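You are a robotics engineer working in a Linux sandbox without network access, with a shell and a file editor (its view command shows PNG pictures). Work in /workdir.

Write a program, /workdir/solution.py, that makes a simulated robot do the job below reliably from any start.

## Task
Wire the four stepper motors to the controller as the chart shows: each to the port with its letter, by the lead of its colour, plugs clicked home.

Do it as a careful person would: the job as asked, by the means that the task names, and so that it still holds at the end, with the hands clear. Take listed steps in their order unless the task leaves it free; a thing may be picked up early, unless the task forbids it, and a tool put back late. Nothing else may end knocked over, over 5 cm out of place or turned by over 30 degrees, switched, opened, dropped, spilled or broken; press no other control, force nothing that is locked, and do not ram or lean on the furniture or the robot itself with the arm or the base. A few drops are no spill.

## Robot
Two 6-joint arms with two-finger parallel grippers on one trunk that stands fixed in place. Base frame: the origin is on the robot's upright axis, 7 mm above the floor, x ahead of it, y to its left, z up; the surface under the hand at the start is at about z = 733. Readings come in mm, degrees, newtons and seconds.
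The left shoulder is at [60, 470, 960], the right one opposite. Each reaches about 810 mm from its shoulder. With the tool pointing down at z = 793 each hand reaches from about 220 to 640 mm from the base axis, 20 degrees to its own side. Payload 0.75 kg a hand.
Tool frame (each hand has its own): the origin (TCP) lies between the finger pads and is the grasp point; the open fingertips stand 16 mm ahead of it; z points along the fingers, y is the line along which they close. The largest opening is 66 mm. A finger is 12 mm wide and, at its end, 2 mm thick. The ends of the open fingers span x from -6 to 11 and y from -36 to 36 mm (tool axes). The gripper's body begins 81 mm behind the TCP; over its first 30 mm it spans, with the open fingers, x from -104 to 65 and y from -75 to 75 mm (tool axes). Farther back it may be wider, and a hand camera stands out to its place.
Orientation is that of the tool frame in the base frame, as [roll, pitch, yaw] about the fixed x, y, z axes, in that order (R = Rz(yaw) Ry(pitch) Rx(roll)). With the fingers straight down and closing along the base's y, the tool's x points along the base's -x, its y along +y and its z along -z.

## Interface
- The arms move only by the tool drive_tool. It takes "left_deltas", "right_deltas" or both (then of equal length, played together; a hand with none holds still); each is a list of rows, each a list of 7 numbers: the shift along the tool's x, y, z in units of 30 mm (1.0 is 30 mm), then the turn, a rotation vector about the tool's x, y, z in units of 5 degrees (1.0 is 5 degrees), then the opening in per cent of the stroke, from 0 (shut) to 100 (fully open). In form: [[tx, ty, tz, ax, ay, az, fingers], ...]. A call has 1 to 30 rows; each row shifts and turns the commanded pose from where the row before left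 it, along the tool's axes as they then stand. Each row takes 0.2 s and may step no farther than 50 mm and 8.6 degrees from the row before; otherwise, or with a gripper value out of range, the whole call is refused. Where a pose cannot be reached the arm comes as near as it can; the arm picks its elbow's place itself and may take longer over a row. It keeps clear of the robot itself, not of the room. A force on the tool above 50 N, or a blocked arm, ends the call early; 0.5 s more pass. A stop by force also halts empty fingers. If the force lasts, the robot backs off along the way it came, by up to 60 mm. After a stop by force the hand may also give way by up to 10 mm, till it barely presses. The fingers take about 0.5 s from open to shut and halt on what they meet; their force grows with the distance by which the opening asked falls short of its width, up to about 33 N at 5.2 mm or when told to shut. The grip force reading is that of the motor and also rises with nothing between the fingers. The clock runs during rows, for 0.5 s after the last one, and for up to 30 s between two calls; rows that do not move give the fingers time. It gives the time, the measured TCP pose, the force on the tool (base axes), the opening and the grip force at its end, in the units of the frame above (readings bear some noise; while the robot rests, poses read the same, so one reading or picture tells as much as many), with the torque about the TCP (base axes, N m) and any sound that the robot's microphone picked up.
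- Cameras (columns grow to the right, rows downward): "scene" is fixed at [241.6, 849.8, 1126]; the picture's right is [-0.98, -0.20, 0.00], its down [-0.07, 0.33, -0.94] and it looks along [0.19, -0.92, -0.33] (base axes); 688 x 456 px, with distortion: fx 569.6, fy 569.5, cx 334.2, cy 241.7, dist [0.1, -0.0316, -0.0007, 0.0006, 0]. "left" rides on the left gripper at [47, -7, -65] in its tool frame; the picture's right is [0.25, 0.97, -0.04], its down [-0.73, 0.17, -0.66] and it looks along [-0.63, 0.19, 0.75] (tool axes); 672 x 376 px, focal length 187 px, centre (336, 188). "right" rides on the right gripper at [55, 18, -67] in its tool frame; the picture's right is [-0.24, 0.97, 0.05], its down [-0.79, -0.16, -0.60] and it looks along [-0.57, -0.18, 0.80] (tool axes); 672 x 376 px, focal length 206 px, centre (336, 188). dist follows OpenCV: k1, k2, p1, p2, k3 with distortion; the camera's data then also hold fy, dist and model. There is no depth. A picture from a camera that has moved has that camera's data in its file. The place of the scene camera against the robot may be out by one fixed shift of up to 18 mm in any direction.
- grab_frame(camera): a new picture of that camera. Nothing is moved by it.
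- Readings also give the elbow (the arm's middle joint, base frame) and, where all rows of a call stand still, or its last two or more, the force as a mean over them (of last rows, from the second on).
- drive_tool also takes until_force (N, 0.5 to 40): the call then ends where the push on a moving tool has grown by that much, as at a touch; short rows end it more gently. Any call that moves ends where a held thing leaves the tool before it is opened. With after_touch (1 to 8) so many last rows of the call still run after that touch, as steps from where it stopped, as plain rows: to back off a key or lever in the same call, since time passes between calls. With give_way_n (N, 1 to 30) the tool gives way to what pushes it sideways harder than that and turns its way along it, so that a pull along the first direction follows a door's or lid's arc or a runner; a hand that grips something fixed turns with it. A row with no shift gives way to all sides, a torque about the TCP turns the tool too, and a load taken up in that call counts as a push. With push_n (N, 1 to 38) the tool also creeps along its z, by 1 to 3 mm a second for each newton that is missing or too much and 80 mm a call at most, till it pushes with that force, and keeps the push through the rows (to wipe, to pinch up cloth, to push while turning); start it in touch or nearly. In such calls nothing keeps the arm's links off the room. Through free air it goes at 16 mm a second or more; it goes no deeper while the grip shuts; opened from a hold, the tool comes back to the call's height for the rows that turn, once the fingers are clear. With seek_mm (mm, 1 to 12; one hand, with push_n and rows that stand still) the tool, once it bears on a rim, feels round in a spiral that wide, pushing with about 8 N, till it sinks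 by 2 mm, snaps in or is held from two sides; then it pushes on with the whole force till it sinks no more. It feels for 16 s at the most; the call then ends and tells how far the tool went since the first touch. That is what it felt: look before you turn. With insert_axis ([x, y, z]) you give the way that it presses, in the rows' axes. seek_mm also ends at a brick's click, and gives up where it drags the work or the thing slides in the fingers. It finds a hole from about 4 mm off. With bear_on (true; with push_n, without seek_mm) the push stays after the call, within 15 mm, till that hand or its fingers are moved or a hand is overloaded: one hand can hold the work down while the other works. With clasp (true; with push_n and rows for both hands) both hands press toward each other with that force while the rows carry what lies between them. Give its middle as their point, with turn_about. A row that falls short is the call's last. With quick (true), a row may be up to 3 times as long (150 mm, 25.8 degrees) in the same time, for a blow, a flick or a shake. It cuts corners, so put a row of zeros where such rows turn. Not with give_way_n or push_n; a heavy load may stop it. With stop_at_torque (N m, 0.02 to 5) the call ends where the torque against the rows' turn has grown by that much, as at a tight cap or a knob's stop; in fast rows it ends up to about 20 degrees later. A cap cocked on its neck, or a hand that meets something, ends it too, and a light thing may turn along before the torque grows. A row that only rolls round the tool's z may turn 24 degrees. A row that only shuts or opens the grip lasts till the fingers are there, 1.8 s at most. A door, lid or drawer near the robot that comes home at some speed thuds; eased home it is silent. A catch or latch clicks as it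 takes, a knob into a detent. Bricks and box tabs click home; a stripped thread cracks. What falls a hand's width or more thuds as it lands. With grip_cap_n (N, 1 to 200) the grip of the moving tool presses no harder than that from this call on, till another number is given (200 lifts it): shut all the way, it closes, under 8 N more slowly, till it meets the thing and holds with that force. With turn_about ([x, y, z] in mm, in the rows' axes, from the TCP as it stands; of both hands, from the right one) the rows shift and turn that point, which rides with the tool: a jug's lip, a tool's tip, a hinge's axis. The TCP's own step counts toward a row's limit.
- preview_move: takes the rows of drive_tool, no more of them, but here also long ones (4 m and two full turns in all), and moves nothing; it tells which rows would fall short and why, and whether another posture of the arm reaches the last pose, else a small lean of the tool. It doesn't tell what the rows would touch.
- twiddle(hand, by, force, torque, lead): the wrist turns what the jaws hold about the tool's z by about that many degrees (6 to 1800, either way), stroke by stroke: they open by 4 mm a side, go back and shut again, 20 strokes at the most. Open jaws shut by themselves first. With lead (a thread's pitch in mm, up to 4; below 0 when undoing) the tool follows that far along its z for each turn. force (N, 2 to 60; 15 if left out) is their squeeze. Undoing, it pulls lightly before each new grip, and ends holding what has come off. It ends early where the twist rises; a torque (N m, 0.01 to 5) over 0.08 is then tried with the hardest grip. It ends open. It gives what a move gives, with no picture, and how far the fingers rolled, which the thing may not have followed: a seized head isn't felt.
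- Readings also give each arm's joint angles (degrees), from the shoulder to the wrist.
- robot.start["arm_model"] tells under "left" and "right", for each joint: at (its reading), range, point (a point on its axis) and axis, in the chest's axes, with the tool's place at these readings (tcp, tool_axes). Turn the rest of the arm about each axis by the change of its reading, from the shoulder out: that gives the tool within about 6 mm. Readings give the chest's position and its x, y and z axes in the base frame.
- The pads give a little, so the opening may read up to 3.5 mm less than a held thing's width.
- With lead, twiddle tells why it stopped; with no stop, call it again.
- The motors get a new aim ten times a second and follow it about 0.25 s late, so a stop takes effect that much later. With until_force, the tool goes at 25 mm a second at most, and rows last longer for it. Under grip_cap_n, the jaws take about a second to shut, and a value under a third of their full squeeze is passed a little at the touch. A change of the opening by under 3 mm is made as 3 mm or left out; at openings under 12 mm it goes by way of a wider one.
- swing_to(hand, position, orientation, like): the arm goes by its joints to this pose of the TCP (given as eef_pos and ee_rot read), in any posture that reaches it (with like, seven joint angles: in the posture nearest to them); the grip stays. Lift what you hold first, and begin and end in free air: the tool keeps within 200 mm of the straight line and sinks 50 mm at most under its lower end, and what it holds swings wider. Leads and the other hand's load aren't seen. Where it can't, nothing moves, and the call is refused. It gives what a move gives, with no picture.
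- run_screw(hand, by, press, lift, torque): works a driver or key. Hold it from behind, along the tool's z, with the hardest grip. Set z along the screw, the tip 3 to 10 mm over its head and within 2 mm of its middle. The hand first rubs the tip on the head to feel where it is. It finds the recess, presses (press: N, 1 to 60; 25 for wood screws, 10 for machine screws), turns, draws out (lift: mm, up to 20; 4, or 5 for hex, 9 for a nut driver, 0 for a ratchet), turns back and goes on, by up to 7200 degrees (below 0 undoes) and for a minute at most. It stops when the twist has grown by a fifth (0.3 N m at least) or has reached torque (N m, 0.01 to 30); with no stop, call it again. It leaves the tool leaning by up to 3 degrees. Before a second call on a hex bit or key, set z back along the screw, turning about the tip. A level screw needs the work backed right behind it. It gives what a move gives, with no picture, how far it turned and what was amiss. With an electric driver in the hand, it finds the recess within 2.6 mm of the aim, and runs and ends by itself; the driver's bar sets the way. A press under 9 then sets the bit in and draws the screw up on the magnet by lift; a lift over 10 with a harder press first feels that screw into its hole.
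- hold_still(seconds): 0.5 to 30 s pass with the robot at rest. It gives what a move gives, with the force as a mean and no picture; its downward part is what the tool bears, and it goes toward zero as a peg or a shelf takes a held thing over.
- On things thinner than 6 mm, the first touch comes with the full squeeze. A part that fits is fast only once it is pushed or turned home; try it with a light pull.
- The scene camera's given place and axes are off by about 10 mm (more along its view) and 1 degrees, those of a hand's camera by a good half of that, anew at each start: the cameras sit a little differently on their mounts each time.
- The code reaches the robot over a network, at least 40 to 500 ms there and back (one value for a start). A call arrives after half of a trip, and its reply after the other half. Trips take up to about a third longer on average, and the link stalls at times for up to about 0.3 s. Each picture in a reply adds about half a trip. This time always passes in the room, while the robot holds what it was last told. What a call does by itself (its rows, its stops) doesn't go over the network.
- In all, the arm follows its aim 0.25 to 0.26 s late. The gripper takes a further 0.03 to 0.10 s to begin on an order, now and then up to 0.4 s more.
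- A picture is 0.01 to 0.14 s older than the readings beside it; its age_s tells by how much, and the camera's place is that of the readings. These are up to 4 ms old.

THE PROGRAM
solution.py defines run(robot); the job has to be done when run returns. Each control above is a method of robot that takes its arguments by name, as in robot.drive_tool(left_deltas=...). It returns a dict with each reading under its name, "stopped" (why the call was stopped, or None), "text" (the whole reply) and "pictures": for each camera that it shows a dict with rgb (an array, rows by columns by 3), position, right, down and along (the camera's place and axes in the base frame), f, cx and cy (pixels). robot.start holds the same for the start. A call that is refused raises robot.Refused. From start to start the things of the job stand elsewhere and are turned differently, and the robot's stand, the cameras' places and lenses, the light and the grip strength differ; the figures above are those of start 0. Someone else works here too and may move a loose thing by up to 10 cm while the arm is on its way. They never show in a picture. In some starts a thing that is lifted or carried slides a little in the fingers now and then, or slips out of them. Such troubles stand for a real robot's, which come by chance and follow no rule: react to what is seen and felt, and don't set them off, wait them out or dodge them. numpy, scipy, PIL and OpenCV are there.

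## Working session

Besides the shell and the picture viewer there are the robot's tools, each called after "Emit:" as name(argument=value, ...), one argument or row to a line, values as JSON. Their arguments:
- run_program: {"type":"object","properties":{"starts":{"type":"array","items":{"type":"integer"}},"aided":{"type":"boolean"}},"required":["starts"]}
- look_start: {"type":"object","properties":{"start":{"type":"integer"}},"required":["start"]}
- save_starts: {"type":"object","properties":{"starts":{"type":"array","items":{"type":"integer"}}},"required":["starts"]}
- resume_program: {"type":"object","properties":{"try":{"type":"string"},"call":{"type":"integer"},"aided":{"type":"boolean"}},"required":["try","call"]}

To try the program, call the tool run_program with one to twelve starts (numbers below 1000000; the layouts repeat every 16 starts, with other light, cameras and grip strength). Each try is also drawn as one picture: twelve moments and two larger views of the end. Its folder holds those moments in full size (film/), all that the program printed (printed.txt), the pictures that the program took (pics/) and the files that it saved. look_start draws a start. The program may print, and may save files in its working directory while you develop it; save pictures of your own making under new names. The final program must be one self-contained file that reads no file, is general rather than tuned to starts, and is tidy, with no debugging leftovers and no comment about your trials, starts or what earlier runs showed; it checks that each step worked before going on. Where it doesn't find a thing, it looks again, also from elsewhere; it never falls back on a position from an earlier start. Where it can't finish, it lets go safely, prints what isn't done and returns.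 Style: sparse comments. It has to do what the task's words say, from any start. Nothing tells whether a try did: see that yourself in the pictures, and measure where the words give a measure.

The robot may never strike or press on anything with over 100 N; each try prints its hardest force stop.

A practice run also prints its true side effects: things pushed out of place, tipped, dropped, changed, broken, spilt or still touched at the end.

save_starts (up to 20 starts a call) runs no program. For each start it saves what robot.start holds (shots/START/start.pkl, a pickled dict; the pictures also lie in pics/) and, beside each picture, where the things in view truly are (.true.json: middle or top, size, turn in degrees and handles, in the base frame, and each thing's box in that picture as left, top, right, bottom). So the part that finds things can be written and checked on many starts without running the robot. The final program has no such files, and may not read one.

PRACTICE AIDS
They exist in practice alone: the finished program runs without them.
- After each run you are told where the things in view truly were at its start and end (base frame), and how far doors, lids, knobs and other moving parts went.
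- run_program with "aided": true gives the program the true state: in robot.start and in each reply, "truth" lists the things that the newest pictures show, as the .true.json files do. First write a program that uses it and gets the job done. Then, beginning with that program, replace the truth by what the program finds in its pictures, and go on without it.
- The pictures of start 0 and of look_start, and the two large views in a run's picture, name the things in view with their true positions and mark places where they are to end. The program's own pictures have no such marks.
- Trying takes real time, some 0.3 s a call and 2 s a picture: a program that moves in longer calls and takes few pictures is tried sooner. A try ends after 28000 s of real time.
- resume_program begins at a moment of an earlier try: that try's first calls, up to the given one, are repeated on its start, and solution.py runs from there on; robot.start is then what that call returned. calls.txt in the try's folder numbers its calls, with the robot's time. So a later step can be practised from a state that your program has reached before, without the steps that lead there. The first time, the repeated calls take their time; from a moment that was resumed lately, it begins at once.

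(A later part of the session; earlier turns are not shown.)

```bash
cd /workdir && cat src/c_vision.py src/d_bench.py
```

```text
# ---------------------------------------------------------------- pictures

COLOURS = ("red", "yellow", "green", "blue")
TIP_Z, TIP_X = 16.0, (-1.6, 8.3)


def ramp(x, low, high):
    return np.clip((x - low) / (high - low), 0, 1)


def sample(image, uv, mode=cv2.INTER_LINEAR):
    uv = np.asarray(uv, np.float32)
    return cv2.remap(image, uv[..., 0], uv[..., 1], mode)


def fill_hull(image, uv, value):
    hull = cv2.convexHull(np.round(np.clip(uv, -3000, 3000) * 8).astype(np.int32))
    cv2.fillConvexPoly(image, hull, value, shift=3)


def finger_sections(width, side):
    """Corners of a finger's cross-sections in the tool frame, from the tip back."""
    sections = [(TIP_Z, TIP_X, (0, 1.7)), (-32, (-19, 19), (4.5, 23)), (-50, (-27, 28), (6, 36)),
                (-81, (-27, 28), (8, 40))]
    return [np.array([(x, side * (width / 2 + y), z) for x in xs for y in ys]) for z, xs, ys in sections]


class View:
    """A hand camera's picture, with the arm's readings and the colour maps made from it."""

    def __init__(self, picture, arm):
        self.rgb = np.asarray(picture["rgb"], np.float32)
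        self.f, self.centre = picture["f"], np.array([picture["cx"], picture["cy"]]) - 0.5
        axes = np.array([picture["right"], picture["down"], picture["along"]]).T
        self.arm, self.q, self.width = arm, arm.q, arm.width
        self.mount = inv(arm.chain.tool(self.q)) @ pose(picture["position"], Rotation.from_matrix(axes).as_matrix())
        self.maps = {}

    @property
    def cam(self):
        return self.arm.true_tool(self.q) @ self.in_tool

    @property
    def in_tool(self):
        return self.mount @ step(self.arm.error[-6:])

    def pixels(self, points):
        uv = points[..., :2] / np.maximum(points[..., 2:], 2) * self.f + self.centre
        return np.clip(uv, -5000, 5000)

    def on_plane(self, uv, z):
        """Where the rays of these pixels meet a level plane; far away if they don't."""
        cam = self.cam
        rays = np.concatenate([(uv - self.centre) / self.f, np.ones_like(uv[..., :1])], -1) @ cam[:3, :3].T
        return cam[:3, 3] + rays * (z - cam[2, 3]) / np.minimum(rays[..., 2:], -1e-3)

    def at(self, name, points):
        """A map's values at a grid of points in the room."""
        return sample(self[name], self.pixels(apply(inv(self.cam), points)))

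    def __getitem__(self, name):
        if name not in self.maps:
            self.maps[name] = np.asarray(self.make(name), np.float32)
        return self.maps[name]

    def make(self, name):
        r, g, b = cv2.split(self.rgb)
        if name == "grey":
            return (r + g + b) / 3
        if name == "pale":
            return np.minimum(np.minimum(r, g), b)
        if name == "clear":
            mask = np.ones(r.shape, np.uint8)
            for side in (1, -1):
                uv = [self.pixels(apply(inv(self.in_tool), s)) for s in finger_sections(self.width, side)]
                for near, far in zip(uv, uv[1:]):
                    fill_hull(mask, np.r_[near, far], 0)
            return cv2.erode(mask, np.ones((5, 5), np.uint8))
        if name == "tint":
            logs = np.log(cv2.GaussianBlur(self.rgb, (0, 0), 0.7) + 6)
            return logs[..., [0, 2]] - logs[..., [1]]
        if name == "mat tint":
            uv = np.stack(np.meshgrid(np.arange(0.0, r.shape[1], 4), np.arange(0.0, r.shape[0], 4)), -1)
            tint = self["tint"][::4, ::4]
            mat = self.arm.bench.on_mat(self.on_plane(uv, self.arm.bench.height)) & (self["clear"][::4, ::4] > 0)
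            mat &= (tint[..., 0] < -0.1) & (self["grey"][::4, ::4] > 20)
            if mat.sum() > 300:
                self.arm.mat_tint = np.median(tint[mat], 0)
            return self.arm.mat_tint
        u, v = cv2.split(self["tint"])
        mu, mv = self["mat tint"]
        if name.endswith(" edge"):
            return {"red": r - g, "yellow": (r + g) / 2 - b, "blue": b - np.maximum(g, r),
                    "green": g - np.maximum(r * np.exp(-mu), b * np.exp(-mv))}[name[:-5]]
        lit = ramp(np.maximum(np.maximum(r, g), b), 15, 30)
        if name == "red":
            return lit * ramp(u, 0.4, 0.7) * ramp(v, -0.9, -0.6) * ramp(v, 0.6, 0.4)
        if name == "yellow":
            return lit * ramp(v - mv / 2, -0.3, -0.6) * ramp(u, -0.2, -0.03) * ramp(u, 0.65, 0.45)
        if name == "blue":
            return lit * ramp(v - mv / 2, 0.2, 0.45) * ramp(u, 0.0, -0.2)
        if name == "green":
            return lit * ramp(np.minimum(0.75 * (mu - u), 1.3 * (mv - v)), 0.1, 0.26)
        if name == "white":
            return ramp(np.hypot(u + 0.02, v - mv / 4), 0.28, 0.16) * self["pale"]
        if name == "flat":
            mat = lit * ramp(np.hypot(0.8 * (u - mu + 0.02), v - mv), 0.17, 0.11)
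            shade = np.percentile(np.r_[self["grey"][mat * self["clear"] > 0.9], 100], 70)
            return np.max([mat * ramp(self["grey"], 1.5 * shade, 1.25 * shade), *(self[c] for c in COLOURS)], 0)
        raise KeyError(name)


# ---------------------------------------------------------------- fitting outlines

def panel(x, half, low, high, sense=1):
    """Edges (start, end, way to the bright side) of an upright rectangle."""
    points = np.array([(x, half, high), (x, -half, high), (x, -half, low), (x, half, low)], float)
    return [(a, b, sense * (points.mean(0) - (a + b) / 2)) for a, b in zip(points, np.roll(points, -1, 0))]


def silhouette(box, eye, radius=0.0):
    """Edges of a bright, rounded box's outline, keyed by the two faces (axis, end) that meet there."""
    box = np.add(box, [[radius], [-radius]])
    seen = np.array([eye < box[0], eye > box[1]])
    edges = {}
    for (i, j), a, b in itertools.product(((0, 1), (0, 2), (1, 2)), (0, 1), (0, 1)):
        if seen[a, i] != seen[b, j]:
            ends = box.copy()
            ends[:, i], ends[:, j] = box[a, i], box[b, j]
            inward, across = box.mean(0) - ends.mean(0), np.cross(ends[1] - ends[0], ends[0] - eye)
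            edges[i, a, j, b] = (*(ends - radius * np.sign(across @ inward) * across / norm(across)), inward)
    return edges


class Shape:
    """A rigid thing, made of like units at fixed anchors; a unit's size may vary."""
    anchors = np.zeros((1, 3))
    solids = ()
    behind_fingers = True
    spacing = 4

    def edges(self, eye):
        """Pairs of a map's name and the unit's edges that show in it."""
        raise NotImplementedError

    def boxes(self, size):
        return [anchor + size * np.array(box) for anchor in self.anchors for box in self.solids]

    def probes(self, view, T, size):
        """Visible points along the edges: anchor, offset from it, pixel, normal and map name."""
        eye = inv(T)[:3, 3]
        rows = [(anchor, edge, name) for anchor in self.anchors
                for name, edges in self.edges((eye - anchor) / size) for edge in edges]
        anchor, edge, name = (np.array(column) for column in zip(*rows))
        ends = view.pixels(apply(T, anchor[:, None] + size * edge[:, :2]))
        length = np.maximum(norm(ends[:, 0] - ends[:, 1]), 3)
        count = np.clip((length - 3) / self.spacing, 1, 14).astype(int)
        t = np.concatenate([0.5 + ((np.arange(n) + 0.5) / n - 0.5) * (1 - 3 / px) for n, px in zip(count, length)])
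        anchor, edge, name = (np.repeat(column, count, 0) for column in (anchor, edge, name))
        along = edge[:, 1] - edge[:, 0]
        offset = edge[:, 0] + t[:, None] * along
        points = anchor + size * offset
        uv = view.pixels(apply(T, points))
        normal = (view.pixels(apply(T, points + 0.01 * along)) - uv)[:, ::-1] * [1, -1]
        bright = view.pixels(apply(T, points + 0.01 * edge[:, 2])) - uv
        normal *= (np.sign((bright * normal).sum(1)) / (norm(normal) + 1e-12))[:, None]
        seen = (apply(T, points)[:, 2] > 15) & (uv > 5).all(1) & (uv < 2 * view.centre - 5).all(1)
        seen &= ~hidden(eye, points, self.boxes(size))
        if self.behind_fingers:
            seen &= sample(view["clear"], uv[None])[0] > 0.9
        return anchor[seen], offset[seen], uv[seen], normal[seen], name[seen]


class Fingers(Shape):
    behind_fingers = False

    def __init__(self, width):
        self.half = width / 2

    def edges(self, eye):
        edges = []
        for s in (1, -1):
            back, front = (TIP_X[0], s * (self.half - 0.1), TIP_Z), (TIP_X[1], s * (self.half - 0.1), TIP_Z)
            outer = (TIP_X[1], s * (self.half + 1.6), TIP_Z)
            edges += [(back, front, EZ), (back, (-20, s * (self.half + 5), -35), -EX),
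                      (front, outer, EZ), (outer, (14.4, s * (self.half + 15.5), -15), EX)]
        return [("grey", edges)]


class Row(Shape):
    """Four sockets; the origin lies between them on their face, x into them, z up."""

    def __init__(self):
        self.taken = set()

    def boxes(self, size):
        plugs = [self.port(k, size) + size * np.array(box) for k in self.taken for box in PlugShape.solids]
        return super().boxes(size) + [box + [[-1], [1]] for box in plugs]


class Controller(Row):
    name, pitch, tag_x, tag_z = "controller", 45.0, 0.0, 24.0
    solids = (((1, -93, -30), (90, 93, 39)),)

    def port(self, k, size):
        return EY * (1.5 - k) * self.pitch * size

    def edges(self, eye):
        one = panel(0, 7.3, -4.25, 4.25, -1) + panel(0, 12.25, -9.55, 9.55) + panel(0.05, 12.2, 14.2, 33.75)
        edges = [(a + self.port(k, 1), b + self.port(k, 1), c) for k in range(4) for a, b, c in one]
        return [("grey", edges + [((1.3, 80, -30.1), (1.3, -80, -30.1), -EZ)])]


class Motors(Row):
    name, pitch, tag_x, tag_z = "motors", 65.0, 12.9, 20.5
    anchors = np.outer(1.5 - np.arange(4), EY) * pitch
    socket = ((0, -13.15, -9.65), (12.95, 13.15, 9.65))
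    solids = (socket, ((14, -17.4, -12), (55, 17.4, 37.8)), ((17, -21, -12), (55, 21, 37.8)),
              ((24, -10, 38), (44, 10, 64)))

    def port(self, k, size):
        return self.anchors[k]

    def edges(self, eye):
        edges = [e for key, e in silhouette(self.socket, eye).items() if key != (0, 1, 2, 1)]
        edges += panel(0, 7.2, -4.05, 4.05, -1) + panel(self.tag_x, 12.4, 10.7, 30)[1::2]
        edges.append(((12.95, 17.4, 38.3), (12.95, -17.4, 38.3), EX))
        for screw in itertools.product((18.75, 49.75), (15.5, -15.5), (38.3,)):
            for out, along in ((EX, EY), (EY, EX), (-EX, EY), (-EY, EX)):
                edges.append((screw + 2.05 * out - along / 2, screw + 2.05 * out + along / 2, out))
        return [("pale", edges)]


class PlugShape(Shape):
    """Origin where the white nose leaves the body, x along the nose."""
    body = ((-26, -9, -7), (0, 9, 7))
    nose = ((0, -6.5, -3.6), (9, 6.5, 3.6))
    collar = ((-34, -4, -4), (-26, 4, 4))
    solids = (body, nose, collar)
    spacing = 2.5

    def __init__(self, colour):
        self.colour = colour

    def edges(self, eye):
        return [(self.colour + " edge", silhouette(self.body, eye, 1.45).values()),
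                ("pale", [edge for key, edge in silhouette(self.nose, eye, 0.4).items() if key[:2] != (0, 0)])]

    def boxes(self, size):
        return [box + [[cut], [-cut]] for box, cut in zip(super().boxes(size), (0.8, 0.4, 0))]


def find_edges(view, uv, normal, names, reach):
    """The nearest strong rise along each normal: its pixel, and a weight that is 0 where there is none."""
    s = np.arange(-reach - 1, reach + 1.01, 0.5)
    profile = np.zeros((len(uv), len(s)))
    for name in set(names):
        k = names == name
        line, across = uv[k, None] + s[:, None] * normal[k, None], normal[k, None, ::-1] * [1, -1]
        profile[k] = sum(sample(view[name], line + d * across, cv2.INTER_CUBIC) for d in (-1, 0, 1)) / 3
    slope, s = profile[:, 2:] - profile[:, :-2], s[2:-2]
    mid = slope[:, 1:-1]
    score = np.where((mid >= slope[:, 2:]) & (mid > slope[:, :-2]), mid, 0) * np.exp(-0.5 * (s / reach) ** 2)
    i, k = np.arange(len(uv)), score.argmax(1)
    a, b, c = slope[i, k], slope[i, k + 1], slope[i, k + 2]
    offset = s[k] + 0.25 * np.clip((a - c) / np.minimum(a - 2 * b + c, -1e-6), -1, 1)
    return uv + offset[:, None] * normal, np.minimum(b / 15, 1) * (score[i, k] > 3)


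class Fit:
    """A shape's pose in the camera's frame and its size, refined on the edges in one or more pictures.

    spread gives how far the first guess may be out: mm (3), degrees (3) in the shape's axes, and size.
    """

    def __init__(self, pairs, T, size, spread, reaches=(4, 3, 2, 1.5)):
        x, prior = np.zeros(8), 1 / np.r_[spread, 0.2] ** 2
        self.T, self.size, self.count, self.share = T, size, 0, 0.0
        for reach in reaches:
            found = []
            for view, shape in pairs:
                anchor, offset, uv, normal, names = shape.probes(view, T @ step(x), size + x[6])
                if len(uv) > 8:
                    found.append((view, anchor, offset, normal, *find_edges(view, uv, normal, names, reach)))
            if not found:
                return
            strength = np.concatenate([f[-1] for f in found])

            def misfit(x):
                return x[7] + np.concatenate([((v.pixels(apply(T @ step(x), a + (size + x[6]) * o)) - uv) * n).sum(1)
                                              for v, a, o, n, uv, _ in found])

            for _ in range(3):
                r, J = jacobian(misfit, x)
                weight = 4 * strength / (1 + (r / (0.3 * reach)) ** 2)
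                information = J.T @ (J * weight[:, None])
                x = x - np.linalg.solve(information + np.diag(prior), J.T @ (weight * r) + prior * x)
        self.T, self.size = T @ step(x), size + x[6]
        self.count = int(((np.abs(misfit(x)) < 0.8) & (strength > 0)).sum())
        self.share = self.count / len(r)
        self.covariance = np.linalg.inv(information + np.diag([1e-4] * 6 + [1, prior[7]]))[:7, :7]
        self.found, self.bias = found, x[7]  #dbg


def slide(view, shape, T, size, reach):
    """Turns the line of sight to a shape until its outline lies best on the picture's edges."""
    _, _, uv, normal, names = shape.probes(view, T, size)
    if len(uv) < 20:
        return T
    image = np.sqrt(cv2.GaussianBlur(view[names[0]], (0, 0), 1.2))
    slopes = np.dstack([cv2.Sobel(image, -1, 1, 0), cv2.Sobel(image, -1, 0, 1)])
    shifts = np.array(list(itertools.product(np.arange(-reach, reach + 1, 1.5), repeat=2)))
    score = np.clip((sample(slopes, uv + shifts[:, None]) * normal).sum(2), -6, 6).sum(1)
    a, b = (np.r_[(uv.mean(0) + d - view.centre) / view.f, 1] for d in (0, shifts[score.argmax()]))
    return pose(R=turn(np.degrees(np.cross(a, b)) / (a @ b))) @ T


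def match(image, template):
    a, b = template.shape[0] // 2, template.shape[1] // 2
    grain = np.random.default_rng(0).normal(0, 0.5, image.shape).astype(np.float32)
    return np.pad(cv2.matchTemplate(np.sqrt(image) + grain, template.astype(np.float32), cv2.TM_CCOEFF_NORMED),
                  ((a, a), (b, b)))


def upright_grid(x, ys, zs):
    return np.stack(np.broadcast_arrays(x, ys[None], zs[:, None]), -1)


def search_row(view, shape):
    """Finds four evenly spaced sockets with tags over them, anywhere ahead of the robot."""
    mm = 1.5
    ys, zs = np.arange(450, -450, -mm), np.arange(880, 680, -mm)
    Y, Z = np.meshgrid(np.arange(-9, 10) * mm, np.arange(-7, 8) * mm)

    def block(w, h):
        return ramp(abs(Y), w + mm / 2, w - mm / 2) * ramp(abs(Z), h + mm / 2, h - mm / 2)

    rows = []
    for x in range(460, 700, 20):
        socket = match(view.at("pale", upright_grid(x, ys, zs)), block(12.2, 9.3) - block(7, 4))
        tag = match(view.at("pale", upright_grid(x + shape.tag_x, ys, zs + shape.tag_z)),
                    block(12, 9.5) - 0.4 * block(6, 7))
        score = 0.6 * socket + 0.4 * cv2.dilate(tag, np.ones((3, 3)))
        peaks = np.argwhere((score == cv2.dilate(score, np.ones((11, 11)))) & (score > 0.35))
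        peaks = sorted(sorted(peaks, key=lambda p: -score[tuple(p)])[:9], key=lambda p: p[1])
        for four in itertools.combinations(peaks, 4):
            r, c = np.array(four).T
            gaps = np.diff(four, axis=0) * mm
            rise, run = gaps.mean(0) / shape.pitch
            bend = norm(gaps[0] - 2 * gaps[1] + gaps[2]) + abs(gaps[0, 0] - gaps[2, 0])
            if abs(run - 1) < 0.15 and abs(rise) < 0.25 and bend < 8:
                rows.append((score[r, c].mean() - 0.01 * bend, np.c_[[x] * 4, ys[c], zs[r]]))
    fits = []
    ports = np.array([shape.port(k, 1) for k in range(4)])
    for _, points in sorted(rows, key=lambda row: -row[0])[:3]:
        uv, T, x = view.pixels(apply(inv(view.cam), points)), inv(view.cam) @ pose(points.mean(0)), np.zeros(6)
        for _ in range(6):
            r, J = jacobian(lambda x: np.r_[(view.pixels(apply(T @ step(x), ports)) - uv).ravel(), x[3:] / 4], x)
            x = x - np.linalg.lstsq(J, r, rcond=None)[0]
        fits.append(Fit([(view, shape)], T @ step(x), 1.0, [30] * 3 + [6] * 3 + [0.04]))
    return max(fits, key=lambda fit: fit.share, default=None)


# ---------------------------------------------------------------- reading

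STROKES = {"X": [[(-1, -1), (1, 1)], [(-1, 1), (1, -1)]],
           "Y": [[(-1, -1), (0, 0.1), (1, -1)], [(0, 0.1), (0, 1)]],
           "Z": [[(-0.85, -1), (0.85, -1), (-0.9, 1), (0.9, 1)]],
           "E": [[(0.85, -1), (-0.75, -1), (-0.75, 1), (0.9, 1)], [(-0.75, 0), (0.75, 0)]]}


def letter_scores(view, centre, height):
    """How well each letter of about this height fits on the upright face at a pose."""
    span = np.arange(22, -23, -1) * height / 20
    patch = view.at("grey", apply(centre, upright_grid(0, span, span)))
    scores = []
    for strokes in STROKES.values():
        best = -1
        for tall, wide in itertools.product((7.5, 8.5, 9.5), (0.7, 0.85)):
            sheet = np.full((96, 96), 255, np.uint8)
            cv2.polylines(sheet, [np.int32(np.round(48 + 4 * tall * np.multiply(s, (wide, 1)))) for s in strokes],
                          False, 0, 12)
            template = cv2.GaussianBlur(cv2.resize(sheet, (24, 24), interpolation=cv2.INTER_AREA), (0, 0), 1.0)
            best = max(best, cv2.matchTemplate(patch, np.float32(template), cv2.TM_CCOEFF_NORMED)[5:-5, 5:-5].max())
        scores.append(best)
    return scores


def read_letters(scores):
    """The order of the four letters that fits four places best, or None if that isn't clear."""
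    scores = np.array(scores)
    ranked = sorted(((scores[range(4), order].sum(), order) for order in itertools.permutations(range(4))))
    (second, _), (best, order) = ranked[-2:]
    note("letters", [list(STROKES)[k] for k in order], best, best - second)  #dbg
    return [list(STROKES)[k] for k in order] if best > 2.4 and best - second > 0.15 else None


def read_chart(view, wall):
    """Maps each lead's colour to the letters at the controller's and the motor's end of its bar."""
    mm = 2.0
    ys, zs = np.arange(220, -220, -mm), np.arange(400, 90, -mm)
    grid = apply(wall, upright_grid(0, ys, zs))
    ends = [[], []]
    for colour in COLOURS:
        mask = cv2.morphologyEx(np.uint8(view.at(colour, grid) > 0.4), cv2.MORPH_OPEN, np.ones((5, 5), np.uint8))
        r, c = np.nonzero(mask)
        length = np.ptp(c) * mm if len(c) else 0
        if length < 120:
            return None
        for scores, tip, out in zip(ends, (c.min(), c.max()), (1, -1)):
            place = (0, ys[tip] + out * 0.145 * length, zs[r[abs(c - tip) < 8]].mean())
            scores.append(letter_scores(view, wall @ pose(place), 0.145 * length))
    ports, motors = read_letters(ends[0]), read_letters(ends[1])
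    return ports and motors and dict(zip(COLOURS, zip(ports, motors)))


# ---------------------------------------------------------------- finding plugs

def level_grid(xs, ys, z):
    return np.stack(np.broadcast_arrays(xs[None], ys[:, None], z), -1)


def plug_stencils(eye, yaw, size, mm, n):
    """Weights for the colour map and the white map of a lying plug, as cast from eye on its mid plane."""
    T = level((0, 0, 0), yaw) @ pose(EX * 13 * size)
    masks = []
    for box in PlugShape.solids:
        points = apply(T, corners(*box) * size)
        masks.append(np.zeros((n, n), np.uint8))
        fill_hull(masks[-1], (eye + (points - eye) * eye[2] / (eye[2] - points[:, 2:]))[:, :2] / mm + n // 2, 1)
    body, nose, collar = (m > 0 for m in masks)
    if apply(inv(T), eye)[0] > 0:
        body &= ~nose
    nose, collar = nose & ~body, collar & ~body
    ring = (cv2.dilate(masks[0], np.ones((7, 7), np.uint8)) > 0) & ~body

    def mean(mask):
        return np.float32(mask) / max(mask.sum(), 4)

    return np.float32(mean(body) - 0.8 * mean(ring)), np.float32(mean(nose) - mean(collar))


def find_plugs(view, colour, low, high):
    """Plugs of a colour that lie between two corners of the bench: (score, pose), best first."""
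    bench, mm, n, slack = view.arm.bench, 1.5, 57, 8
    z, pad = bench.height + 7 * bench.size, n // 2 + slack
    xs, ys = (np.arange(a - pad * mm, b + pad * mm, mm) for a, b in zip(low[:2], high[:2]))
    grid = level_grid(xs, ys, z)
    tinted, white = view.at(colour, grid), view.at("white", grid)
    thickness = cv2.GaussianBlur(cv2.distanceTransform(np.uint8(tinted > 0.5), cv2.DIST_L2, 5), (0, 0), 1.5) * mm
    peaks = np.argwhere((thickness == cv2.dilate(thickness, np.ones((21, 21)))) & (thickness > 4.5))
    peaks = [p for p in peaks if (p >= pad).all() and (p < np.array(tinted.shape) - pad).all()]
    plugs = []
    for r, c in sorted(peaks, key=lambda p: -thickness[tuple(p)])[:6]:
        window = np.s_[r - pad:r + pad + 1, c - pad:c + pad + 1]
        shade = np.percentile(view.at("grey", grid[window])[tinted[window] > 0.5], 75)
        bright = np.float32(ramp(white[window], 0.8 * shade, 1.3 * shade) if colour == "yellow"
                            else ramp(white[window], 1.1 * shade, 1.8 * shade))
        eye, options = view.cam[:3, 3] - grid[r, c], []
        for yaw in range(-180, 180, 8):
            body, nose = plug_stencils(eye, yaw, bench.size, mm, n)
            score = (cv2.matchTemplate(tinted[window], body, cv2.TM_CCORR)
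                     + 0.4 * cv2.matchTemplate(bright, nose, cv2.TM_CCORR))
            _, top, _, (dc, dr) = cv2.minMaxLoc(score)
            options.append((top, yaw, r + dr - slack, c + dc - slack))
        top, yaw, r, c = max(options)
        if top > 0.6:
            plugs.append((top, level(grid[r, c], yaw) @ pose(EX * 13 * bench.size)))
    return sorted(plugs, key=lambda plug: -plug[0])


def fit_plug(view, colour, guesses, spread):
    """A plug's pose in the room, refined from the best of these guesses; None if it isn't there."""
    size, shape, fits = view.arm.bench.size, PlugShape(colour), []
    for guess in guesses:
        fit = Fit([(view, shape)], inv(view.cam) @ guess, size, [*spread, 1e-4], (6, 4, 3, 2, 1.5))
        core = apply(view.cam @ fit.T, level_grid(np.arange(-22.0, -3), np.arange(-5.0, 6), 0) * size)
        filled = view.at(colour, core).sum() / max(view.at("clear", core).sum(), core[..., 0].size / 2)
        note("  plug", fit.count, fit.share, filled, unstep(inv(guess) @ view.cam @ fit.T))  #dbg
        if fit.share > 0.55 and filled > 0.5:
            fits.append(fit)
    best = max(fits, key=lambda fit: fit.share + 0.15 * (fit is fits[0]), default=None)
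    LOG["views"][-1].setdefault("plugs", []).append((colour, guess, spread, view.cam @ (best or fit).T, view.arm.bench.x.copy()))  #dbg
    return best and view.cam @ best.T

# ---------------------------------------------------------------- the bench, and the arms' errors against it

ROWS = (Controller(), Motors())
ARM_SPREAD = np.r_[2, 1, 1, 3, 3, 3, 1e-3, 0.05, 0.05, 0.2, 0.2, 0.5, 6, 6, 8, 0.6, 0.6, 0.6]
SOCKET_HEIGHT = 28.5


class Bench:
    """Fits the two rows of sockets and both arms' joint and camera errors to all sightings of the rows."""

    def __init__(self):
        n = len(ARM_SPREAD)
        self.of_arm = {hand: np.arange(n) + k * n for k, hand in enumerate(HANDS)}
        self.of_row = {row: np.arange(5) + 2 * n + 5 * k for k, row in enumerate(ROWS)}
        self.mean = np.r_[np.zeros(2 * n), [0, 0, 0, 0, 1.0] * 2]
        self.spread = np.r_[ARM_SPREAD, ARM_SPREAD, [1e3, 1e3, 1e3, 30, 0.05] * 2]
        self.x = self.mean.copy()
        self.terms, self.seen = [], set()

    def row_pose(self, row):
        x = self.x[self.of_row[row]]
        return level(x[:3], x[3])

    def socket(self, row, k):
        return self.row_pose(row) @ pose(row.port(k, self.x[self.of_row[row][4]]))

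    @property
    def size(self):
        return np.mean([self.x[self.of_row[row][4]] for row in ROWS])

    @property
    def frame(self):
        """Midway between the rows, on the bench top."""
        return between(*map(self.row_pose, ROWS), 0.5) @ pose(-EZ * SOCKET_HEIGHT)

    @property
    def height(self):
        return self.frame[2, 3]

    def on_mat(self, points):
        p = apply(inv(self.frame), points)
        return (p[..., 0] > -300) & (p[..., 0] < -10) & (abs(p[..., 1]) < 300)

    def expect(self, view, row, x):
        """A row's pose in a view's camera frame, and its size, for the arm's and the row's unknowns x."""
        error, place = x[:-5], x[-5:]
        cam = view.arm.true_tool(view.q, error) @ view.mount @ step(error[-6:])
        return inv(cam) @ level(place[:3], place[3]), place[4]

    def find(self, view, row, rough=False):
        """A row's fit in a view; None unless it shows well."""
        T, size = inv(view.cam) @ self.row_pose(row), self.x[self.of_row[row][4]]
        if row not in self.seen or view.arm not in self.seen:
            fit = search_row(view, row)
        elif rough:
            fit = Fit([(view, row)], slide(view, row, T, size, 18), size, [15] * 3 + [4] * 3 + [0.03], (5, 4, 3, 2, 1.5))
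        else:
            fit = Fit([(view, row)], T, size, [3] * 3 + [0.7] * 3 + [0.01])
        note("sight", view.arm.hand, row.name, fit and (fit.count, round(fit.share, 2), unstep(inv(T) @ fit.T)))  #dbg
        return fit if fit and fit.share > 0.7 and fit.count > 60 else None

    def sight(self, view, row, rough=False):
        """Looks for a row in a view and learns from it."""
        fit, index = self.find(view, row, rough), np.r_[self.of_arm[view.arm.hand], self.of_row[row]]
        if fit is None:
            return False
        if row not in self.seen:
            self.mean[index[-5:-2]] = self.x[index[-5:-2]] = (view.cam @ fit.T)[:3, 3]
        self.seen |= {row, view.arm}

        def misfit(x):
            T, size = self.expect(view, row, x)
            return np.r_[unstep(inv(fit.T) @ T), size - fit.size]

        self.learn(index, misfit, fit.covariance + np.diag([0.5] * 3 + [0.2] * 3 + [0.006]) ** 2)
        return True

    def sight_fingers(self, views):
        """Learns how the camera sits on the hand from the fingers' outlines."""
        mount = views[0].mount
        fit = Fit([(view, Fingers(view.width)) for view in views], inv(views[0].in_tool), 1.0,
                  [2] * 3 + [0.7] * 3 + [1e-5], (8, 6, 4, 3, 2, 1.5))
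        note("fingers", fit.count, fit.share, unstep(views[0].in_tool @ fit.T))  #dbg
        if fit.share > 0.6:
            self.learn(self.of_arm[views[0].arm.hand][-6:], lambda x: unstep(inv(mount @ step(x) @ fit.T)),
                       fit.covariance[:6, :6] + np.diag([0.25] * 3 + [0.3] * 3) ** 2)

    def learn(self, index, misfit, covariance):
        self.terms.append({"index": index, "misfit": misfit, "at": np.inf,
                           "whiten": np.linalg.inv(np.linalg.cholesky(covariance))})
        for n in range(5):
            normal, gradient = np.diag(self.spread ** -2.0), (self.x - self.mean) / self.spread ** 2
            for term in self.terms:
                i, x = term["index"], self.x[term["index"]]
                if np.abs(x - term["at"]).max() > 1.5:
                    term["at"], term["slope"] = x, term["whiten"] @ jacobian(term["misfit"], x)[1]
                r, J = term["whiten"] @ term["misfit"](x), term["slope"]
                weight = 1 if n == 0 and term is self.terms[-1] else 1 / (1 + r @ r / 40)
                normal[np.ix_(i, i)] += weight * J.T @ J
                gradient[i] += weight * J.T @ r
            change = np.linalg.solve(normal, gradient)
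            self.x = self.x - change
            if n and np.abs(change).max() < 0.05:
                break
```

```bash
cd /workdir && cat src/e_arm.py src/f_ground.py
```

```text
# ---------------------------------------------------------------- moving an arm

STROKE = 66.0
STIFFNESS = np.array([55, 230, 210, 80, 150, 10.0])
FRICTION = np.array([0.25, 0.65, 0.58, 0.28, 0.28, 0.3])
WAIST_TORQUE = 5.3


class Trouble(Exception):
    """A step didn't go as it should."""


class Arm:
    """Moves one arm to true poses, allowing for its reading errors and the friction in its joints.

    A joint comes to rest behind its command by a sag plus its friction, taken the way it last went.
    Both, in degrees, are tracked by a Kalman filter.
    """

    def __init__(self, robot, hand, bench):
        self.robot, self.hand, self.side, self.bench = robot, hand, SIDE[hand], bench
        self.chain = Chain(robot.start["arm_model"][hand], np.round(robot.start["chest position"]))
        self.mat_tint, self.opening, self.partner = np.array([-0.28, -0.1]), STROKE, None
        self.lag = np.c_[np.zeros(6), FRICTION]
        self.restart(robot.start)

    def restart(self, reply):
        self.read(reply)
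        self.aim, self.command, self.way = self.chain.tool(self.q), self.q, np.zeros(6)
        self.doubt = np.tile(np.diag([0.4, 0.1]) ** 2, (6, 1, 1))

    def read(self, reply):
        position, angles, joints, self.width, force = (
            reply[f"{self.hand}_{key}"] for key in ("eef_pos", "ee_rot", "joint angles", "width", "contact_force"))
        q = self.chain.joints(pose(position, Rotation.from_euler("xyz", angles, degrees=True).as_matrix()))
        joints = np.array(joints)[JOINTS]
        self.q, self.force = q if abs(q - joints).max() < 2 else joints, np.array(force)

    @property
    def error(self):
        return self.bench.x[self.bench.of_arm[self.hand]]

    def true_tool(self, q, error=None):
        error = self.error if error is None else error
        return self.chain.tool(q + error[:6] + error[6:12] * self.chain.weight(q))

    @property
    def tool(self):
        return self.true_tool(self.q)

    def joints_for(self, T):
        """The joint readings at which the tool is truly at T."""
        q = self.chain.joints(T) - self.error[:6]
        return q - self.error[6:12] * self.chain.weight(q)

    def room(self, q):
        """How far a posture keeps off the joints' limits, the straight elbow and the straight wrist."""
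        room = np.minimum(q - self.chain.range[:, 0], self.chain.range[:, 1] - q) * [1, 3, 1, 1, 1, 1]
        return min(*room, q[4] - 6, (q[2] + self.error[2] - self.chain.crank) / 4)

    def reaches(self, T, margin=4):
        return self.room(self.joints_for(T)) > margin

    def lines(self, A, B):
        """Postures along a straight line: turning the shortest way, or the way the wrist's joints go."""
        qa, qb, move = self.chain.joints(A), self.chain.joints(B), unstep(inv(A) @ B)
        n = int(max(norm(move[:3]) / 24, norm(move[3:]) / 7, abs(qb - qa).max() / 9) + 1)
        parts = np.arange(n + 1) / n
        direct = [between(A, B, t) for t in parts]
        by_joints = (pose(T[:3, 3], self.chain.tool(qa + t * (qb - qa))[:3, :3]) for t, T in zip(parts, direct))
        for poses in (direct, by_joints):
            postures = [self.joints_for(T) for T in poses]
            if abs(np.diff(postures, axis=0)).max() < 40:
                yield postures[1:]

    def route(self, A, B):
        """Postures along a straight line; None if one is out of reach."""
        return next((line for line in self.lines(A, B) if min(map(self.room, line)) > 1.5), None)

    def drive(self, commands):
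        """Commands these postures one after the other. Gives the reply's text."""
        rows, text = [], ""
        for command in commands:
            aim = self.chain.tool(np.clip(command, *(self.chain.range + [0.5, -0.5]).T))
            move = unstep(inv(self.aim) @ aim)
            n, start = int(max(norm(move[:3]) / 40, norm(move[3:]) / 8) + 1), self.aim
            for k in range(n):
                before, self.aim = self.aim, between(start, aim, (k + 1) / n)
                rows.append([*(unstep(inv(before) @ self.aim) / [30, 30, 30, 5, 5, 5]).round(7).tolist(),
                             100 * self.opening / STROKE])
        for k in range(0, len(rows), 30):
            reply = self.robot.drive_tool(**{self.hand + "_deltas": rows[k:k + 30]})
            self.read(reply)
            text += reply["text"]
            trace(self, reply, {})  #dbg
            if reply["stopped"] or "out of reach" in text:
                self.restart(reply)
                self.partner.restart(reply)
                raise Trouble(f"the {self.hand} arm was stopped ({reply['stopped'] or 'out of reach'})")
        return text

    def lead(self, postures):
        """Commands that bring the joints through these postures; none turns back for a trifle."""
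        rest, commands = self.q, []
        for q in postures:
            moving = abs(q - rest) > np.where(np.sign(q - rest) == self.way, 0.02, 0.1)
            self.way, rest = np.where(moving, np.sign(q - rest), self.way), np.where(moving, q, rest)
            self.command = np.where(moving, q + self.lag[:, 0] + self.way * self.lag[:, 1], self.command)
            commands.append(self.command)
        return commands

    def follow(self, postures, free=True):
        """Goes through these postures and, in free air, learns from where the joints come to rest."""
        start, before = self.q, self.command
        self.drive(self.lead(postures))
        distance = abs(postures[-1] - start).max()
        self.doubt += np.diag([0.025 + 0.004 * min(distance, 50), 0.01 + 0.001 * min(distance, 50)]) ** 2
        noise = min(0.1 + 0.05 * distance / len(postures), 0.3)
        for j in np.flatnonzero((self.command != before) & free):
            h, P = np.array([1, self.way[j]]), self.doubt[j]
            gain = P @ h / (h @ P @ h + noise ** 2)
            self.lag[j] += gain * np.clip(self.command[j] - self.q[j] - h @ self.lag[j], -1, 1)
            self.doubt[j] = P - np.outer(gain, h @ P)
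        self.lag = np.clip(self.lag, [-3, 0.05], [3, 1.5])

    def go(self, T):
        """A free move, in a straight line as far as the arm allows."""
        postures = self.route(self.tool, T) or next(self.lines(self.tool, T), None)
        self.follow(postures or np.linspace(self.q, self.joints_for(T), 40)[1:])

    def glide(self, T, pace=5.0, free=True):
        """A short, slow move."""
        start = self.tool
        n = int(norm(T[:3, 3] - start[:3, 3]) / pace + 1)
        self.follow([self.joints_for(between(start, T, (k + 1) / n)) for k in range(n)], free)

    def press(self, point, force, poses):
        """Goes through these poses with the soft joints so bent that the tool's point exerts a force.

        What would bend the waist too far is made up by pushing along the arm.
        """
        lever = self.chain.lever(self.q, apply(self.tool, point))[:, :3]
        aside = np.cross(EZ, force)
        excess = lever[0] @ force - np.clip(lever[0] @ force, -WAIST_TORQUE, WAIST_TORQUE)
        if excess:
            force = force - aside * excess / (lever[0] @ aside)
        commands = [self.chain.joints(self.aim)]
        for command in self.lead([self.joints_for(T) for T in poses]):
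            command = command + np.degrees(lever @ force / STIFFNESS)
            commands += list(np.linspace(commands[-1], command, int(abs(command - commands[-1])[0] / 0.6) + 2)[1:])
        return self.drive(commands[1:])

    def relax(self):
        """Takes the load off the joints where the arm stands."""
        self.command, self.way = self.q + self.lag[:, 0], np.zeros(6)
        self.drive(np.linspace(self.chain.joints(self.aim), self.command, 7)[1:])

    def grip(self, opening):
        self.opening = opening
        self.drive([self.command] * 3)

    def look(self):
        reply = self.robot.grab_frame(camera=self.hand)
        view = View(reply["pictures"][self.hand], self)
        keep(view, reply)  #dbg
        return view


# ---------------------------------------------------------------- what stands in the hand's way

def skin(near, far, spacing=7):
    """Points all over the sides of a prism between two outlines."""
    def fill(a, b):
        return np.linspace(a, b, int(norm(a - b).max() / spacing) + 2)

    rings = fill(np.array(near, float), np.array(far, float))
    return np.concatenate([fill(ring[k - 1], ring[k])[1:] for ring in rings for k in range(len(ring))])


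def hand_points(opening):
    parts = []
    for side in (1, -1):
        sections = [s[[0, 1, 3, 2]] for s in finger_sections(opening, side)]
        parts += [skin(near, far, 5) for near, far in zip(sections, sections[1:])]
    for half, outline in ((62, ((-30, -81), (30, -81), (30, -150), (-30, -150))),
                          (30, ((30, -56), (72, -56), (72, -110), (30, -110))),
                          (23, ((-102, -94), (-60, -78), (-30, -110), (-113, -116)))):
        parts.append(skin(*([(x, y, z) for x, z in outline] for y in (half, -half))))
    return np.concatenate(parts)


def disc(radius):
    return cv2.getStructuringElement(cv2.MORPH_ELLIPSE, (2 * radius + 1,) * 2)


class Ground:
    """Heights over the bench: the rows by their shapes, and anything else that isn't mat or lead as tall."""
    mm, tall, trunk_x = 3.0, 120.0, 140.0
    xs, ys = np.arange(0, 720, mm), np.arange(-560, 680, mm)

    def __init__(self, bench, views):
        self.bench, self.plugs = bench, []
        self.grid = level_grid(self.xs, self.ys, bench.height + 3)
        flat = cv2.medianBlur(self.mosaic("flat", views, 4), 5) > 0.45
        x, y, _ = np.moveaxis(apply(inv(bench.frame), self.grid), -1, 0)
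        front = -150 - (flat & (abs(y) < 200) & (x < -150)).sum() * self.mm ** 2 / 400
        right = -(flat & (abs(x + 160) < 100) & (y < 0)).sum() * self.mm ** 2 / 200
        self.inland = np.minimum(x - front, y - right)
        note("edges", front, right)  #dbg
        by_rows = (x > -18) & (y < 275) & (y > -310)
        things = np.uint8(~flat & (self.inland > 3) & ~by_rows)
        things = cv2.dilate(cv2.erode(things, disc(2)), disc(3))
        heights = np.float32(np.where((things > 0) | (self.grid[..., 0] < self.trunk_x), self.tall, -20))
        heights[x > 115] = 1000
        for row in ROWS:
            for box in sorted(row.boxes(bench.size), key=lambda box: box[1, 2]):
                points = apply(bench.row_pose(row), corners(*box))
                fill_hull(heights, self.cells(points), float(points[:, 2].max() - bench.height + 3))
        self.heights = cv2.dilate(heights, disc(1))

    def mosaic(self, name, views, sharpness):
        """A map of the whole bench; the views that look down most steeply on a place count most."""
        votes = total = 0
        for view in views:
            sight = view.cam[:3, 3] - self.grid
            weight = view.at("clear", self.grid) * (sight[..., 2] / norm(sight)) ** sharpness
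            votes, total = votes + weight * view.at(name, self.grid), total + weight
        return np.float32(votes / (total + 0.1 ** sharpness))

    def cord_end(self, colour, views, start):
        """Follows a cord from near start to where it is last seen."""
        cord = (self.mosaic(colour, views, 16) > 0.25) & (self.inland > 0) & (self.heights < 1000)
        if not cord.any():
            return None
        band = cv2.dilate(np.uint8(cord), disc(3))
        _, labels = cv2.connectedComponents(band)
        cord &= labels == np.bincount(labels[cord]).argmax()
        distance = np.where(cord, norm(self.grid - start), np.inf)
        reached = np.uint8(distance == distance.min())
        last = reached > 0
        while (cord & (reached == 0)).any():
            last = cord & (reached == 0)
            reached = cv2.dilate(reached, np.ones((3, 3), np.uint8)) & band
        return pose(self.grid[last][0])

    def cells(self, points):
        return (points[..., :2] - [self.xs[0], self.ys[0]]) / self.mm

    def value(self, image, points):
        c, r = np.clip(np.round(self.cells(points)), 0, [len(self.xs) - 1, len(self.ys) - 1]).astype(int).T
        return image[r, c]

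    def clear(self, poses, points):
        """Whether these points of the tool keep off everything, the other plugs too, in all these poses."""
        for T in poses:
            p = apply(T, points)
            if (p[:, 2] - self.bench.height < self.value(self.heights, p)).any():
                return False
            low = p[p[:, 2] < self.bench.height + 45]
            for P in self.plugs:
                x, y, z = apply(inv(P), low).T
                if ((abs(x + 13) < 23) & (abs(y) < 10) & (z < 9)).any():
                    return False
        return True
```

```bash
cd /workdir && sed -n 1,330p src/g_job.py
```

```text
# ---------------------------------------------------------------- the job

PINCH = np.array([3.35, 0, 13])
OPEN, WIDE, NOSE, STAND_OFF, TRAVEL = 27.0, 44.0, 9.0, 22.0, 150.0
LYING, SEATED = (4, 4, 2, 1, 1, 10), (3, 0.7, 0.4, 1, 1, 1.5)
SQUARE, ASKEW = (4, 0.7, 0.1, 0.3, 0.1, 1), (4, 0.7, 4, 0.3, 6, 1)
STUDY = [(-75, 230, 125, -25, 50), (-100, 200, 135, -50, 40), (-70, 170, 150, 0, 20), (-110, 170, 150, 90, 30),
         (-100, 140, 135, 55, 35), (-95, 70, 125, 20, 45), (-90, 130, 110, 0, 50)]
PROBES = [(0, 0), (0, 1.7), (0, -1.7), (0, 0), (0, 3.4), (0, -3.4)]


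class End:
    """One end of a lead, and the socket that it belongs in."""

    def __init__(self, colour, row, letter, k):
        self.colour, self.row, self.letter, self.k = colour, row, letter, k
        self.place, self.other, self.tries, self.misses, self.clicked = None, None, 0, 0, False

    def __str__(self):
        return f"{self.colour} lead to {self.letter} of the {self.row.name}"

    @property
    def plugged(self):
        return self.k in self.row.taken


def hold(lean, flip=0, back=15):
    """A plug's pose in the tool frame when pinched by its sides, the fingertips level with its underside."""
    T = hand_pose((-back, 0, 0), flip, lean) @ pose(-PINCH)
    return inv(shifted(T, -EZ * (7 + apply(T, [(x, 0, TIP_Z) for x in TIP_X])[:, 2].min())))


PLUGGING_HOLDS = [hold(40), hold(34), hold(45), hold(28), hold(45, back=21)]
MOVING_HOLDS = [hold(lean, flip, 13) for lean in (25, 10, 40, -5, -20) for flip in (0, 180)]


def raised(T, plug, up, back=0):
    return shifted(T, EZ * up - plug[:3, 0] * back)


class Job:
    def __init__(self, robot):
        self.bench = Bench()
        left, right = self.arms = [Arm(robot, hand, self.bench) for hand in HANDS]
        left.partner, right.partner = right, left
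        self.arm, self.ends, self.ground, self.view = None, [], None, None
        self.hand = hand_points(OPEN)
        for row in ROWS:
            row.taken.clear()

    def socket(self, end):
        return self.bench.socket(end.row, end.k)

    # ---- getting about

    def park(self):
        if self.arm:
            self.travel(hand_pose((280, self.arm.side * 380, 1000), self.arm.side * 70, 10))
            self.arm = None

    def use(self, arm):
        if arm is not self.arm:
            self.park()
            self.arm = arm

    def travel(self, T):
        """Moves the empty hand to a pose, crossing the bench above everything on it."""
        arm, top = self.arm, self.bench.height + TRAVEL
        if norm(arm.tool[:2, 3] - T[:2, 3]) < 20 and norm(unstep(inv(arm.tool) @ T)[3:]) < 20:
            return arm.go(T)
        up, over = (shifted(X, EZ * max(top - X[2, 3], 0)) for X in (arm.tool, T))
        if up[2, 3] > arm.tool[2, 3] + 8:
            arm.go(up)
        if arm.route(arm.tool, over) is None:
            arm.go(hand_pose((340, arm.side * 230, 940), arm.side * 90, 10))
        arm.go(over)
        if over[2, 3] > T[2, 3]:
            arm.go(T)

    def view_from(self, T):
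        if not self.arm.reaches(T, 2):
            return None
        self.arm.opening = WIDE
        self.travel(T)
        return self.arm.look()

    def nearer_first(self, point):
        return sorted(self.arms, key=lambda arm: norm(point - arm.chain.shoulder))

    # ---- looking the bench over

    def study(self, arm):
        """Views both rows from many postures, to learn where they are and how the arm's readings err."""
        bench, side, views = self.bench, arm.side, []
        self.use(arm)
        arm.opening = STROKE
        for x, y, z, lean in ((400, 110, 880, 60), (350, 60, 880, 65), (440, 170, 880, 55), (330, 150, 930, 55)):
            arm.go(hand_pose((x, side * y, z), 0, lean))
            views.append(arm.look())
            if all([bench.sight(views[-1], row, rough=True) for row in ROWS]):
                break
        if not bench.seen >= {arm, *ROWS}:
            raise Trouble("the controller and the motors weren't found")
        for n, (x, y, z, yaw, lean) in enumerate(STUDY):
            T = hand_pose((bench.frame[0, 3] + x, side * y, bench.height + z), side * yaw, lean)
            if arm.reaches(T) and arm.route(arm.tool, T):
                arm.go(T)
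                views.append(arm.look())
                for row in ROWS:
                    bench.sight(views[-1], row, rough=n < 2)
        bench.sight_fingers(views)
        note(arm.error, bench.x[-10:], bench.height, arm.lag.T)  #dbg
        return views

    def read_row(self, row):
        for x, y, z in ((-110, 0, 110), (-140, 30, 110), (-80, -30, 100), (-170, 0, 130)):
            T = self.bench.row_pose(row) @ hand_pose((x, y, z), 0, 60)
            if self.arm.reaches(T):
                self.arm.go(T)
                view = self.arm.look()
                self.bench.sight(view, row)
                tag = pose(np.array([row.tag_x, 0, row.tag_z]) * self.bench.size)
                letters = read_letters([letter_scores(view, self.bench.socket(row, k) @ tag, 14.5) for k in range(4)])
                if letters:
                    return letters
        raise Trouble(f"the letters on the {row.name} can't be read")

    def read_wall(self):
        for x, y, z, lean in ((-190, -50, 190, 102), (-230, -60, 170, 105), (-150, -70, 210, 100), (-210, -110, 220, 95)):
            view = self.view_from(self.bench.frame @ hand_pose((x, y, z), 0, lean))
            chart = view and read_chart(view, self.bench.frame @ pose(EX * 130))
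            if chart:
                return chart
        raise Trouble("the chart can't be read")

    def scan(self, arm, shift=0):
        self.use(arm)
        spots = ((320, 90, 0), (450, 260, 0), (300, 290, 0), (340, 390, 70))[:3 + (arm.side > 0)]
        views = [self.view_from(hand_pose((x + shift, arm.side * y, self.bench.height + 185), arm.side * yaw, 15))
                 for x, y, yaw in spots]
        return [view for view in views if view]

    def survey(self):
        left, right = self.arms
        for self.arm in self.arms:
            self.park()
        views = self.study(right)
        letters = [None, self.read_row(ROWS[1])]
        chart = self.read_wall()
        scans = self.scan(right)
        views += self.study(left)
        letters[0] = self.read_row(ROWS[0])
        scans += self.scan(left)
        self.ground = Ground(self.bench, views + scans)
        LOG["ground"] = self.ground.heights  #dbg
        for colour, pair in chart.items():
            a, b = (End(colour, row, letter, order.index(letter)) for row, letter, order in zip(ROWS, pair, letters))
            a.other, b.other = b, a
            self.ends += [a, b]
        self.allot(scans)

    # ---- finding the plugs

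    def loose_plugs(self, view, end, centre, reach):
        """Plugs of this lead that lie near a point, leaving out the ones in sockets."""
        eye = view.cam[:3, 3]
        plugs = find_plugs(view, end.colour, centre - reach, centre + reach)
        for seated in (end, end.other):
            if seated.plugged:
                ray = apply(self.socket(seated), -13 * EX) - eye
                plugs = [(s, P) for s, P in plugs if norm(np.cross(apply(P, -13 * EX) - eye, ray)) > 20 * norm(ray)]
        return [(score - norm(P[:2, 3] - eye[:2]) / 1500, P) for score, P in plugs]

    def allot(self, views):
        """Gives each open end one of its lead's plugs, the left one to the socket on the left."""
        for first in self.ends[::2]:
            ends = [end for end in (first, first.other) if not end.plugged]
            if not ends:
                continue
            places = []
            found = [plug for view in views for plug in self.loose_plugs(view, first, view.cam[:3, 3], 300)]
            for _, P in sorted(found, key=lambda plug: -plug[0]):
                if all(norm(P[:3, 3] - Q[:3, 3]) > 35 for Q in places):
                    places.append(P)
            if len(places) < len(ends):
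                start = places[0] if places else self.socket(ends[0].other)
                places.append(self.ground.cord_end(first.colour, views, start[:3, 3]))
                note("CORD END")  #dbg
            places = (places + [None])[:len(ends)]

            def way(order):
                return sum(norm(P[:3, 3] - self.socket(end)[:3, 3]) ** 2 for end, P in zip(ends, order) if P is not None)

            for end, P in zip(ends, min(itertools.permutations(places), key=way)):
                end.place = P
                note("at", str(end), None if P is None else (P[:3, 3], round(heading(P))))  #dbg

    def spot(self, view, end):
        """Finds an end's plug near where it was last seen."""
        plugs = [P for _, P in self.loose_plugs(view, end, end.place[:3, 3], 135)]
        if end.other.place is not None and not end.other.plugged:
            plugs = [P for P in plugs if norm(P[:3, 3] - end.other.place[:3, 3]) > norm(P[:3, 3] - end.place[:3, 3]) / 2]
        for P in sorted(plugs, key=lambda P: norm(P[:3, 3] - end.place[:3, 3])) + [end.place]:
            P = fit_plug(view, end.colour, [P, P @ pose(EZ * 2, turn(EX * 90))], LYING)
            if P is not None:
                end.place = level(np.r_[P[:2, 3], self.bench.height + 7], heading(P))
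                return True
        return False

    def peek(self, end):
        """Looks down on where an end's plug should be, and on the plugs about it. True if it is there."""
        p = np.r_[end.place[:2, 3], self.bench.height + TRAVEL]
        self.use(self.nearer_first(p)[0])
        poses = [level(p, self.arm.side * yaw) @ hand_pose((-70, 0, 0), 0, 25) for yaw in (20, 75, -15, 120)]
        for T in [T for T in poses if self.arm.reaches(T)][:2]:
            self.view = self.view_from(T)
            if self.spot(self.view, end):
                for other in self.ends:
                    if other is not end and not other.plugged and other.place is not None:
                        if norm(other.place[:2, 3] - p[:2]) < 170:
                            self.spot(self.view, other)
                return True
        return False

    # ---- planning

    def path(self, arm, H, start, goal):
        """Tool poses that carry a plug, held as H, from start to goal without touching anything."""
        A, B = start @ inv(H), goal @ inv(H)
        if not (arm.reaches(A) and arm.reaches(B) and self.ground.clear([A, B], self.hand)):
            return None
        if abs((arm.joints_for(A) - arm.joints_for(B))[[3, 5]].sum()) > 215:
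            return None
        laden = np.r_[self.hand, apply(H, corners((-30, -9, -9), (NOSE, 9, 7)))]
        for up, back in ((45, 15), (45, 60), (80, 25), (80, 70), (135, 45)):
            stops = [A, raised(A, start, up, back), raised(B, goal, max(up + start[2, 3] - goal[2, 3], 20), 10), B]
            legs = [arm.route(a, b) for a, b in zip(stops, stops[1:])]
            if all(legs) and arm.reaches(shifted(stops[1], EZ * (TRAVEL - up))):
                lift, cross, sink = (map(arm.true_tool, leg) for leg in legs)
                if self.ground.clear([*lift, *sink], self.hand) and self.ground.clear(cross, laden):
                    return stops
        return None

    def plan_plugging(self, end, start):
        """An arm, a hold and a path that take a plug from start into its socket."""
        socket = self.socket(end)
        for margin, arm, H in itertools.product((9, 3), self.nearer_first(start[:3, 3]), PLUGGING_HOLDS):
            if arm.reaches(socket @ inv(H), margin):
                stops = self.path(arm, H, start, socket @ pose(-EX * (NOSE + STAND_OFF)))
                if stops:
                    return arm, H, stops
        return None

    def resting_places(self, end):
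        """Places on the mat from which a plug can be taken to its socket, those free of cords first."""
        def littered(P):
            patch = apply(P, level_grid(np.arange(-45.0, 14), np.arange(-20.0, 21), -4))
            return sum(self.view.at(colour, patch).mean() for colour in COLOURS if colour != end.colour) > 0.01

        places = [self.socket(end) @ level((x, y, 7 - SOCKET_HEIGHT), yaw) for x, y, yaw in
                  itertools.product((-110, -150, -80, -190, -230), (0, -50, 50, -100, 100), (0, 35, -35))]
        for P in sorted(places, key=littered):
            if all(norm(P[:3, 3] - Q[:3, 3]) > 60 for Q in self.ground.plugs) and self.plan_plugging(end, P):
                yield P

    def plan_moving(self, end):
        """An arm, a hold and a path that lay a plug down at a better place."""
        holds = [(arm, H) for H in MOVING_HOLDS for arm in self.nearer_first(end.place[:3, 3])
                 if arm.reaches(end.place @ inv(H)) and self.ground.clear([end.place @ inv(H)], self.hand)]
        for goal in itertools.islice(self.resting_places(end), 12 * bool(holds)):
            for arm, H in holds:
                stops = self.path(arm, H, end.place, goal)
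                if stops:
                    return arm, H, stops
        return None

    # ---- picking up and laying down

    def touch_down(self, T):
        """Lowers the open fingers to about T, till their tips rest lightly on the mat."""
        arm = self.arm
        for up in (19, 17, 16):
            arm.glide(shifted(T, EZ * up))
            if norm(arm.tool[:2, 3] - T[:2, 3]) < 1.5:
                break
        arm.glide(shifted(T, EZ * 8), free=False)
        for down in (1, 3, 5, 7):
            arm.glide(shifted(T, -EZ * down), free=False)
            note("  down", down, arm.tool[:3, 3] - T[:3, 3], arm.force)  #dbg
            if arm.tool[2, 3] - T[2, 3] + down > 2:
                return

    def pick(self, end, H, over):
        """Pinches an end's plug and lifts it. Gives its pose in the tool frame."""
        arm, planned = self.arm, end.place
        arm.opening = WIDE
        self.travel(over)
        for first in (True, False):
            if not self.spot(arm.look(), end):
                raise Trouble("its plug has gone")
            moved = unstep(inv(planned) @ end.place)
            if norm(moved[:3]) > 12 or norm(moved[3:]) > 20:
                raise Trouble("its plug has moved")
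            if first:
                arm.opening = OPEN
                arm.glide(shifted(end.place @ inv(H), EZ * 25), pace=8)
        self.touch_down(end.place @ inv(H))
        x = (inv(arm.tool @ H) @ end.place)[0, 3]
        arm.grip(0)
        note("width", arm.width / self.bench.size, "x", x)  #dbg
        H = H @ pose((x, 0, 7 * (self.bench.size - 1)))
        if not self.grips(13):
            H = self.see_held(arm.look(), end, H, 4)
        arm.go(over)
        return H

    def grips(self, width):
        return abs(self.arm.width - width * self.bench.size) < 1.6

    def see_held(self, view, end, H, slack):
        """The held plug's pose in the tool frame. Its height there is kept unless it is seen to have shifted."""
        if not self.grips(17):
            raise Trouble("its plug isn't between the fingers")
        P = self.arm.tool @ H
        square, askew = (fit_plug(view, end.colour, [P], spread) for spread in (SQUARE, ASKEW))
        note("held", *[None if Q is None else unstep(inv(P @ pose(EX * 9)) @ Q @ pose(EX * 9)) for Q in (square, askew)])  #dbg
        if square is not None and abs((inv(P) @ square)[0, 3]) < slack:
            if askew is None or norm(apply(askew, EX * NOSE) - apply(square, EX * NOSE)) < 3.5:
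```

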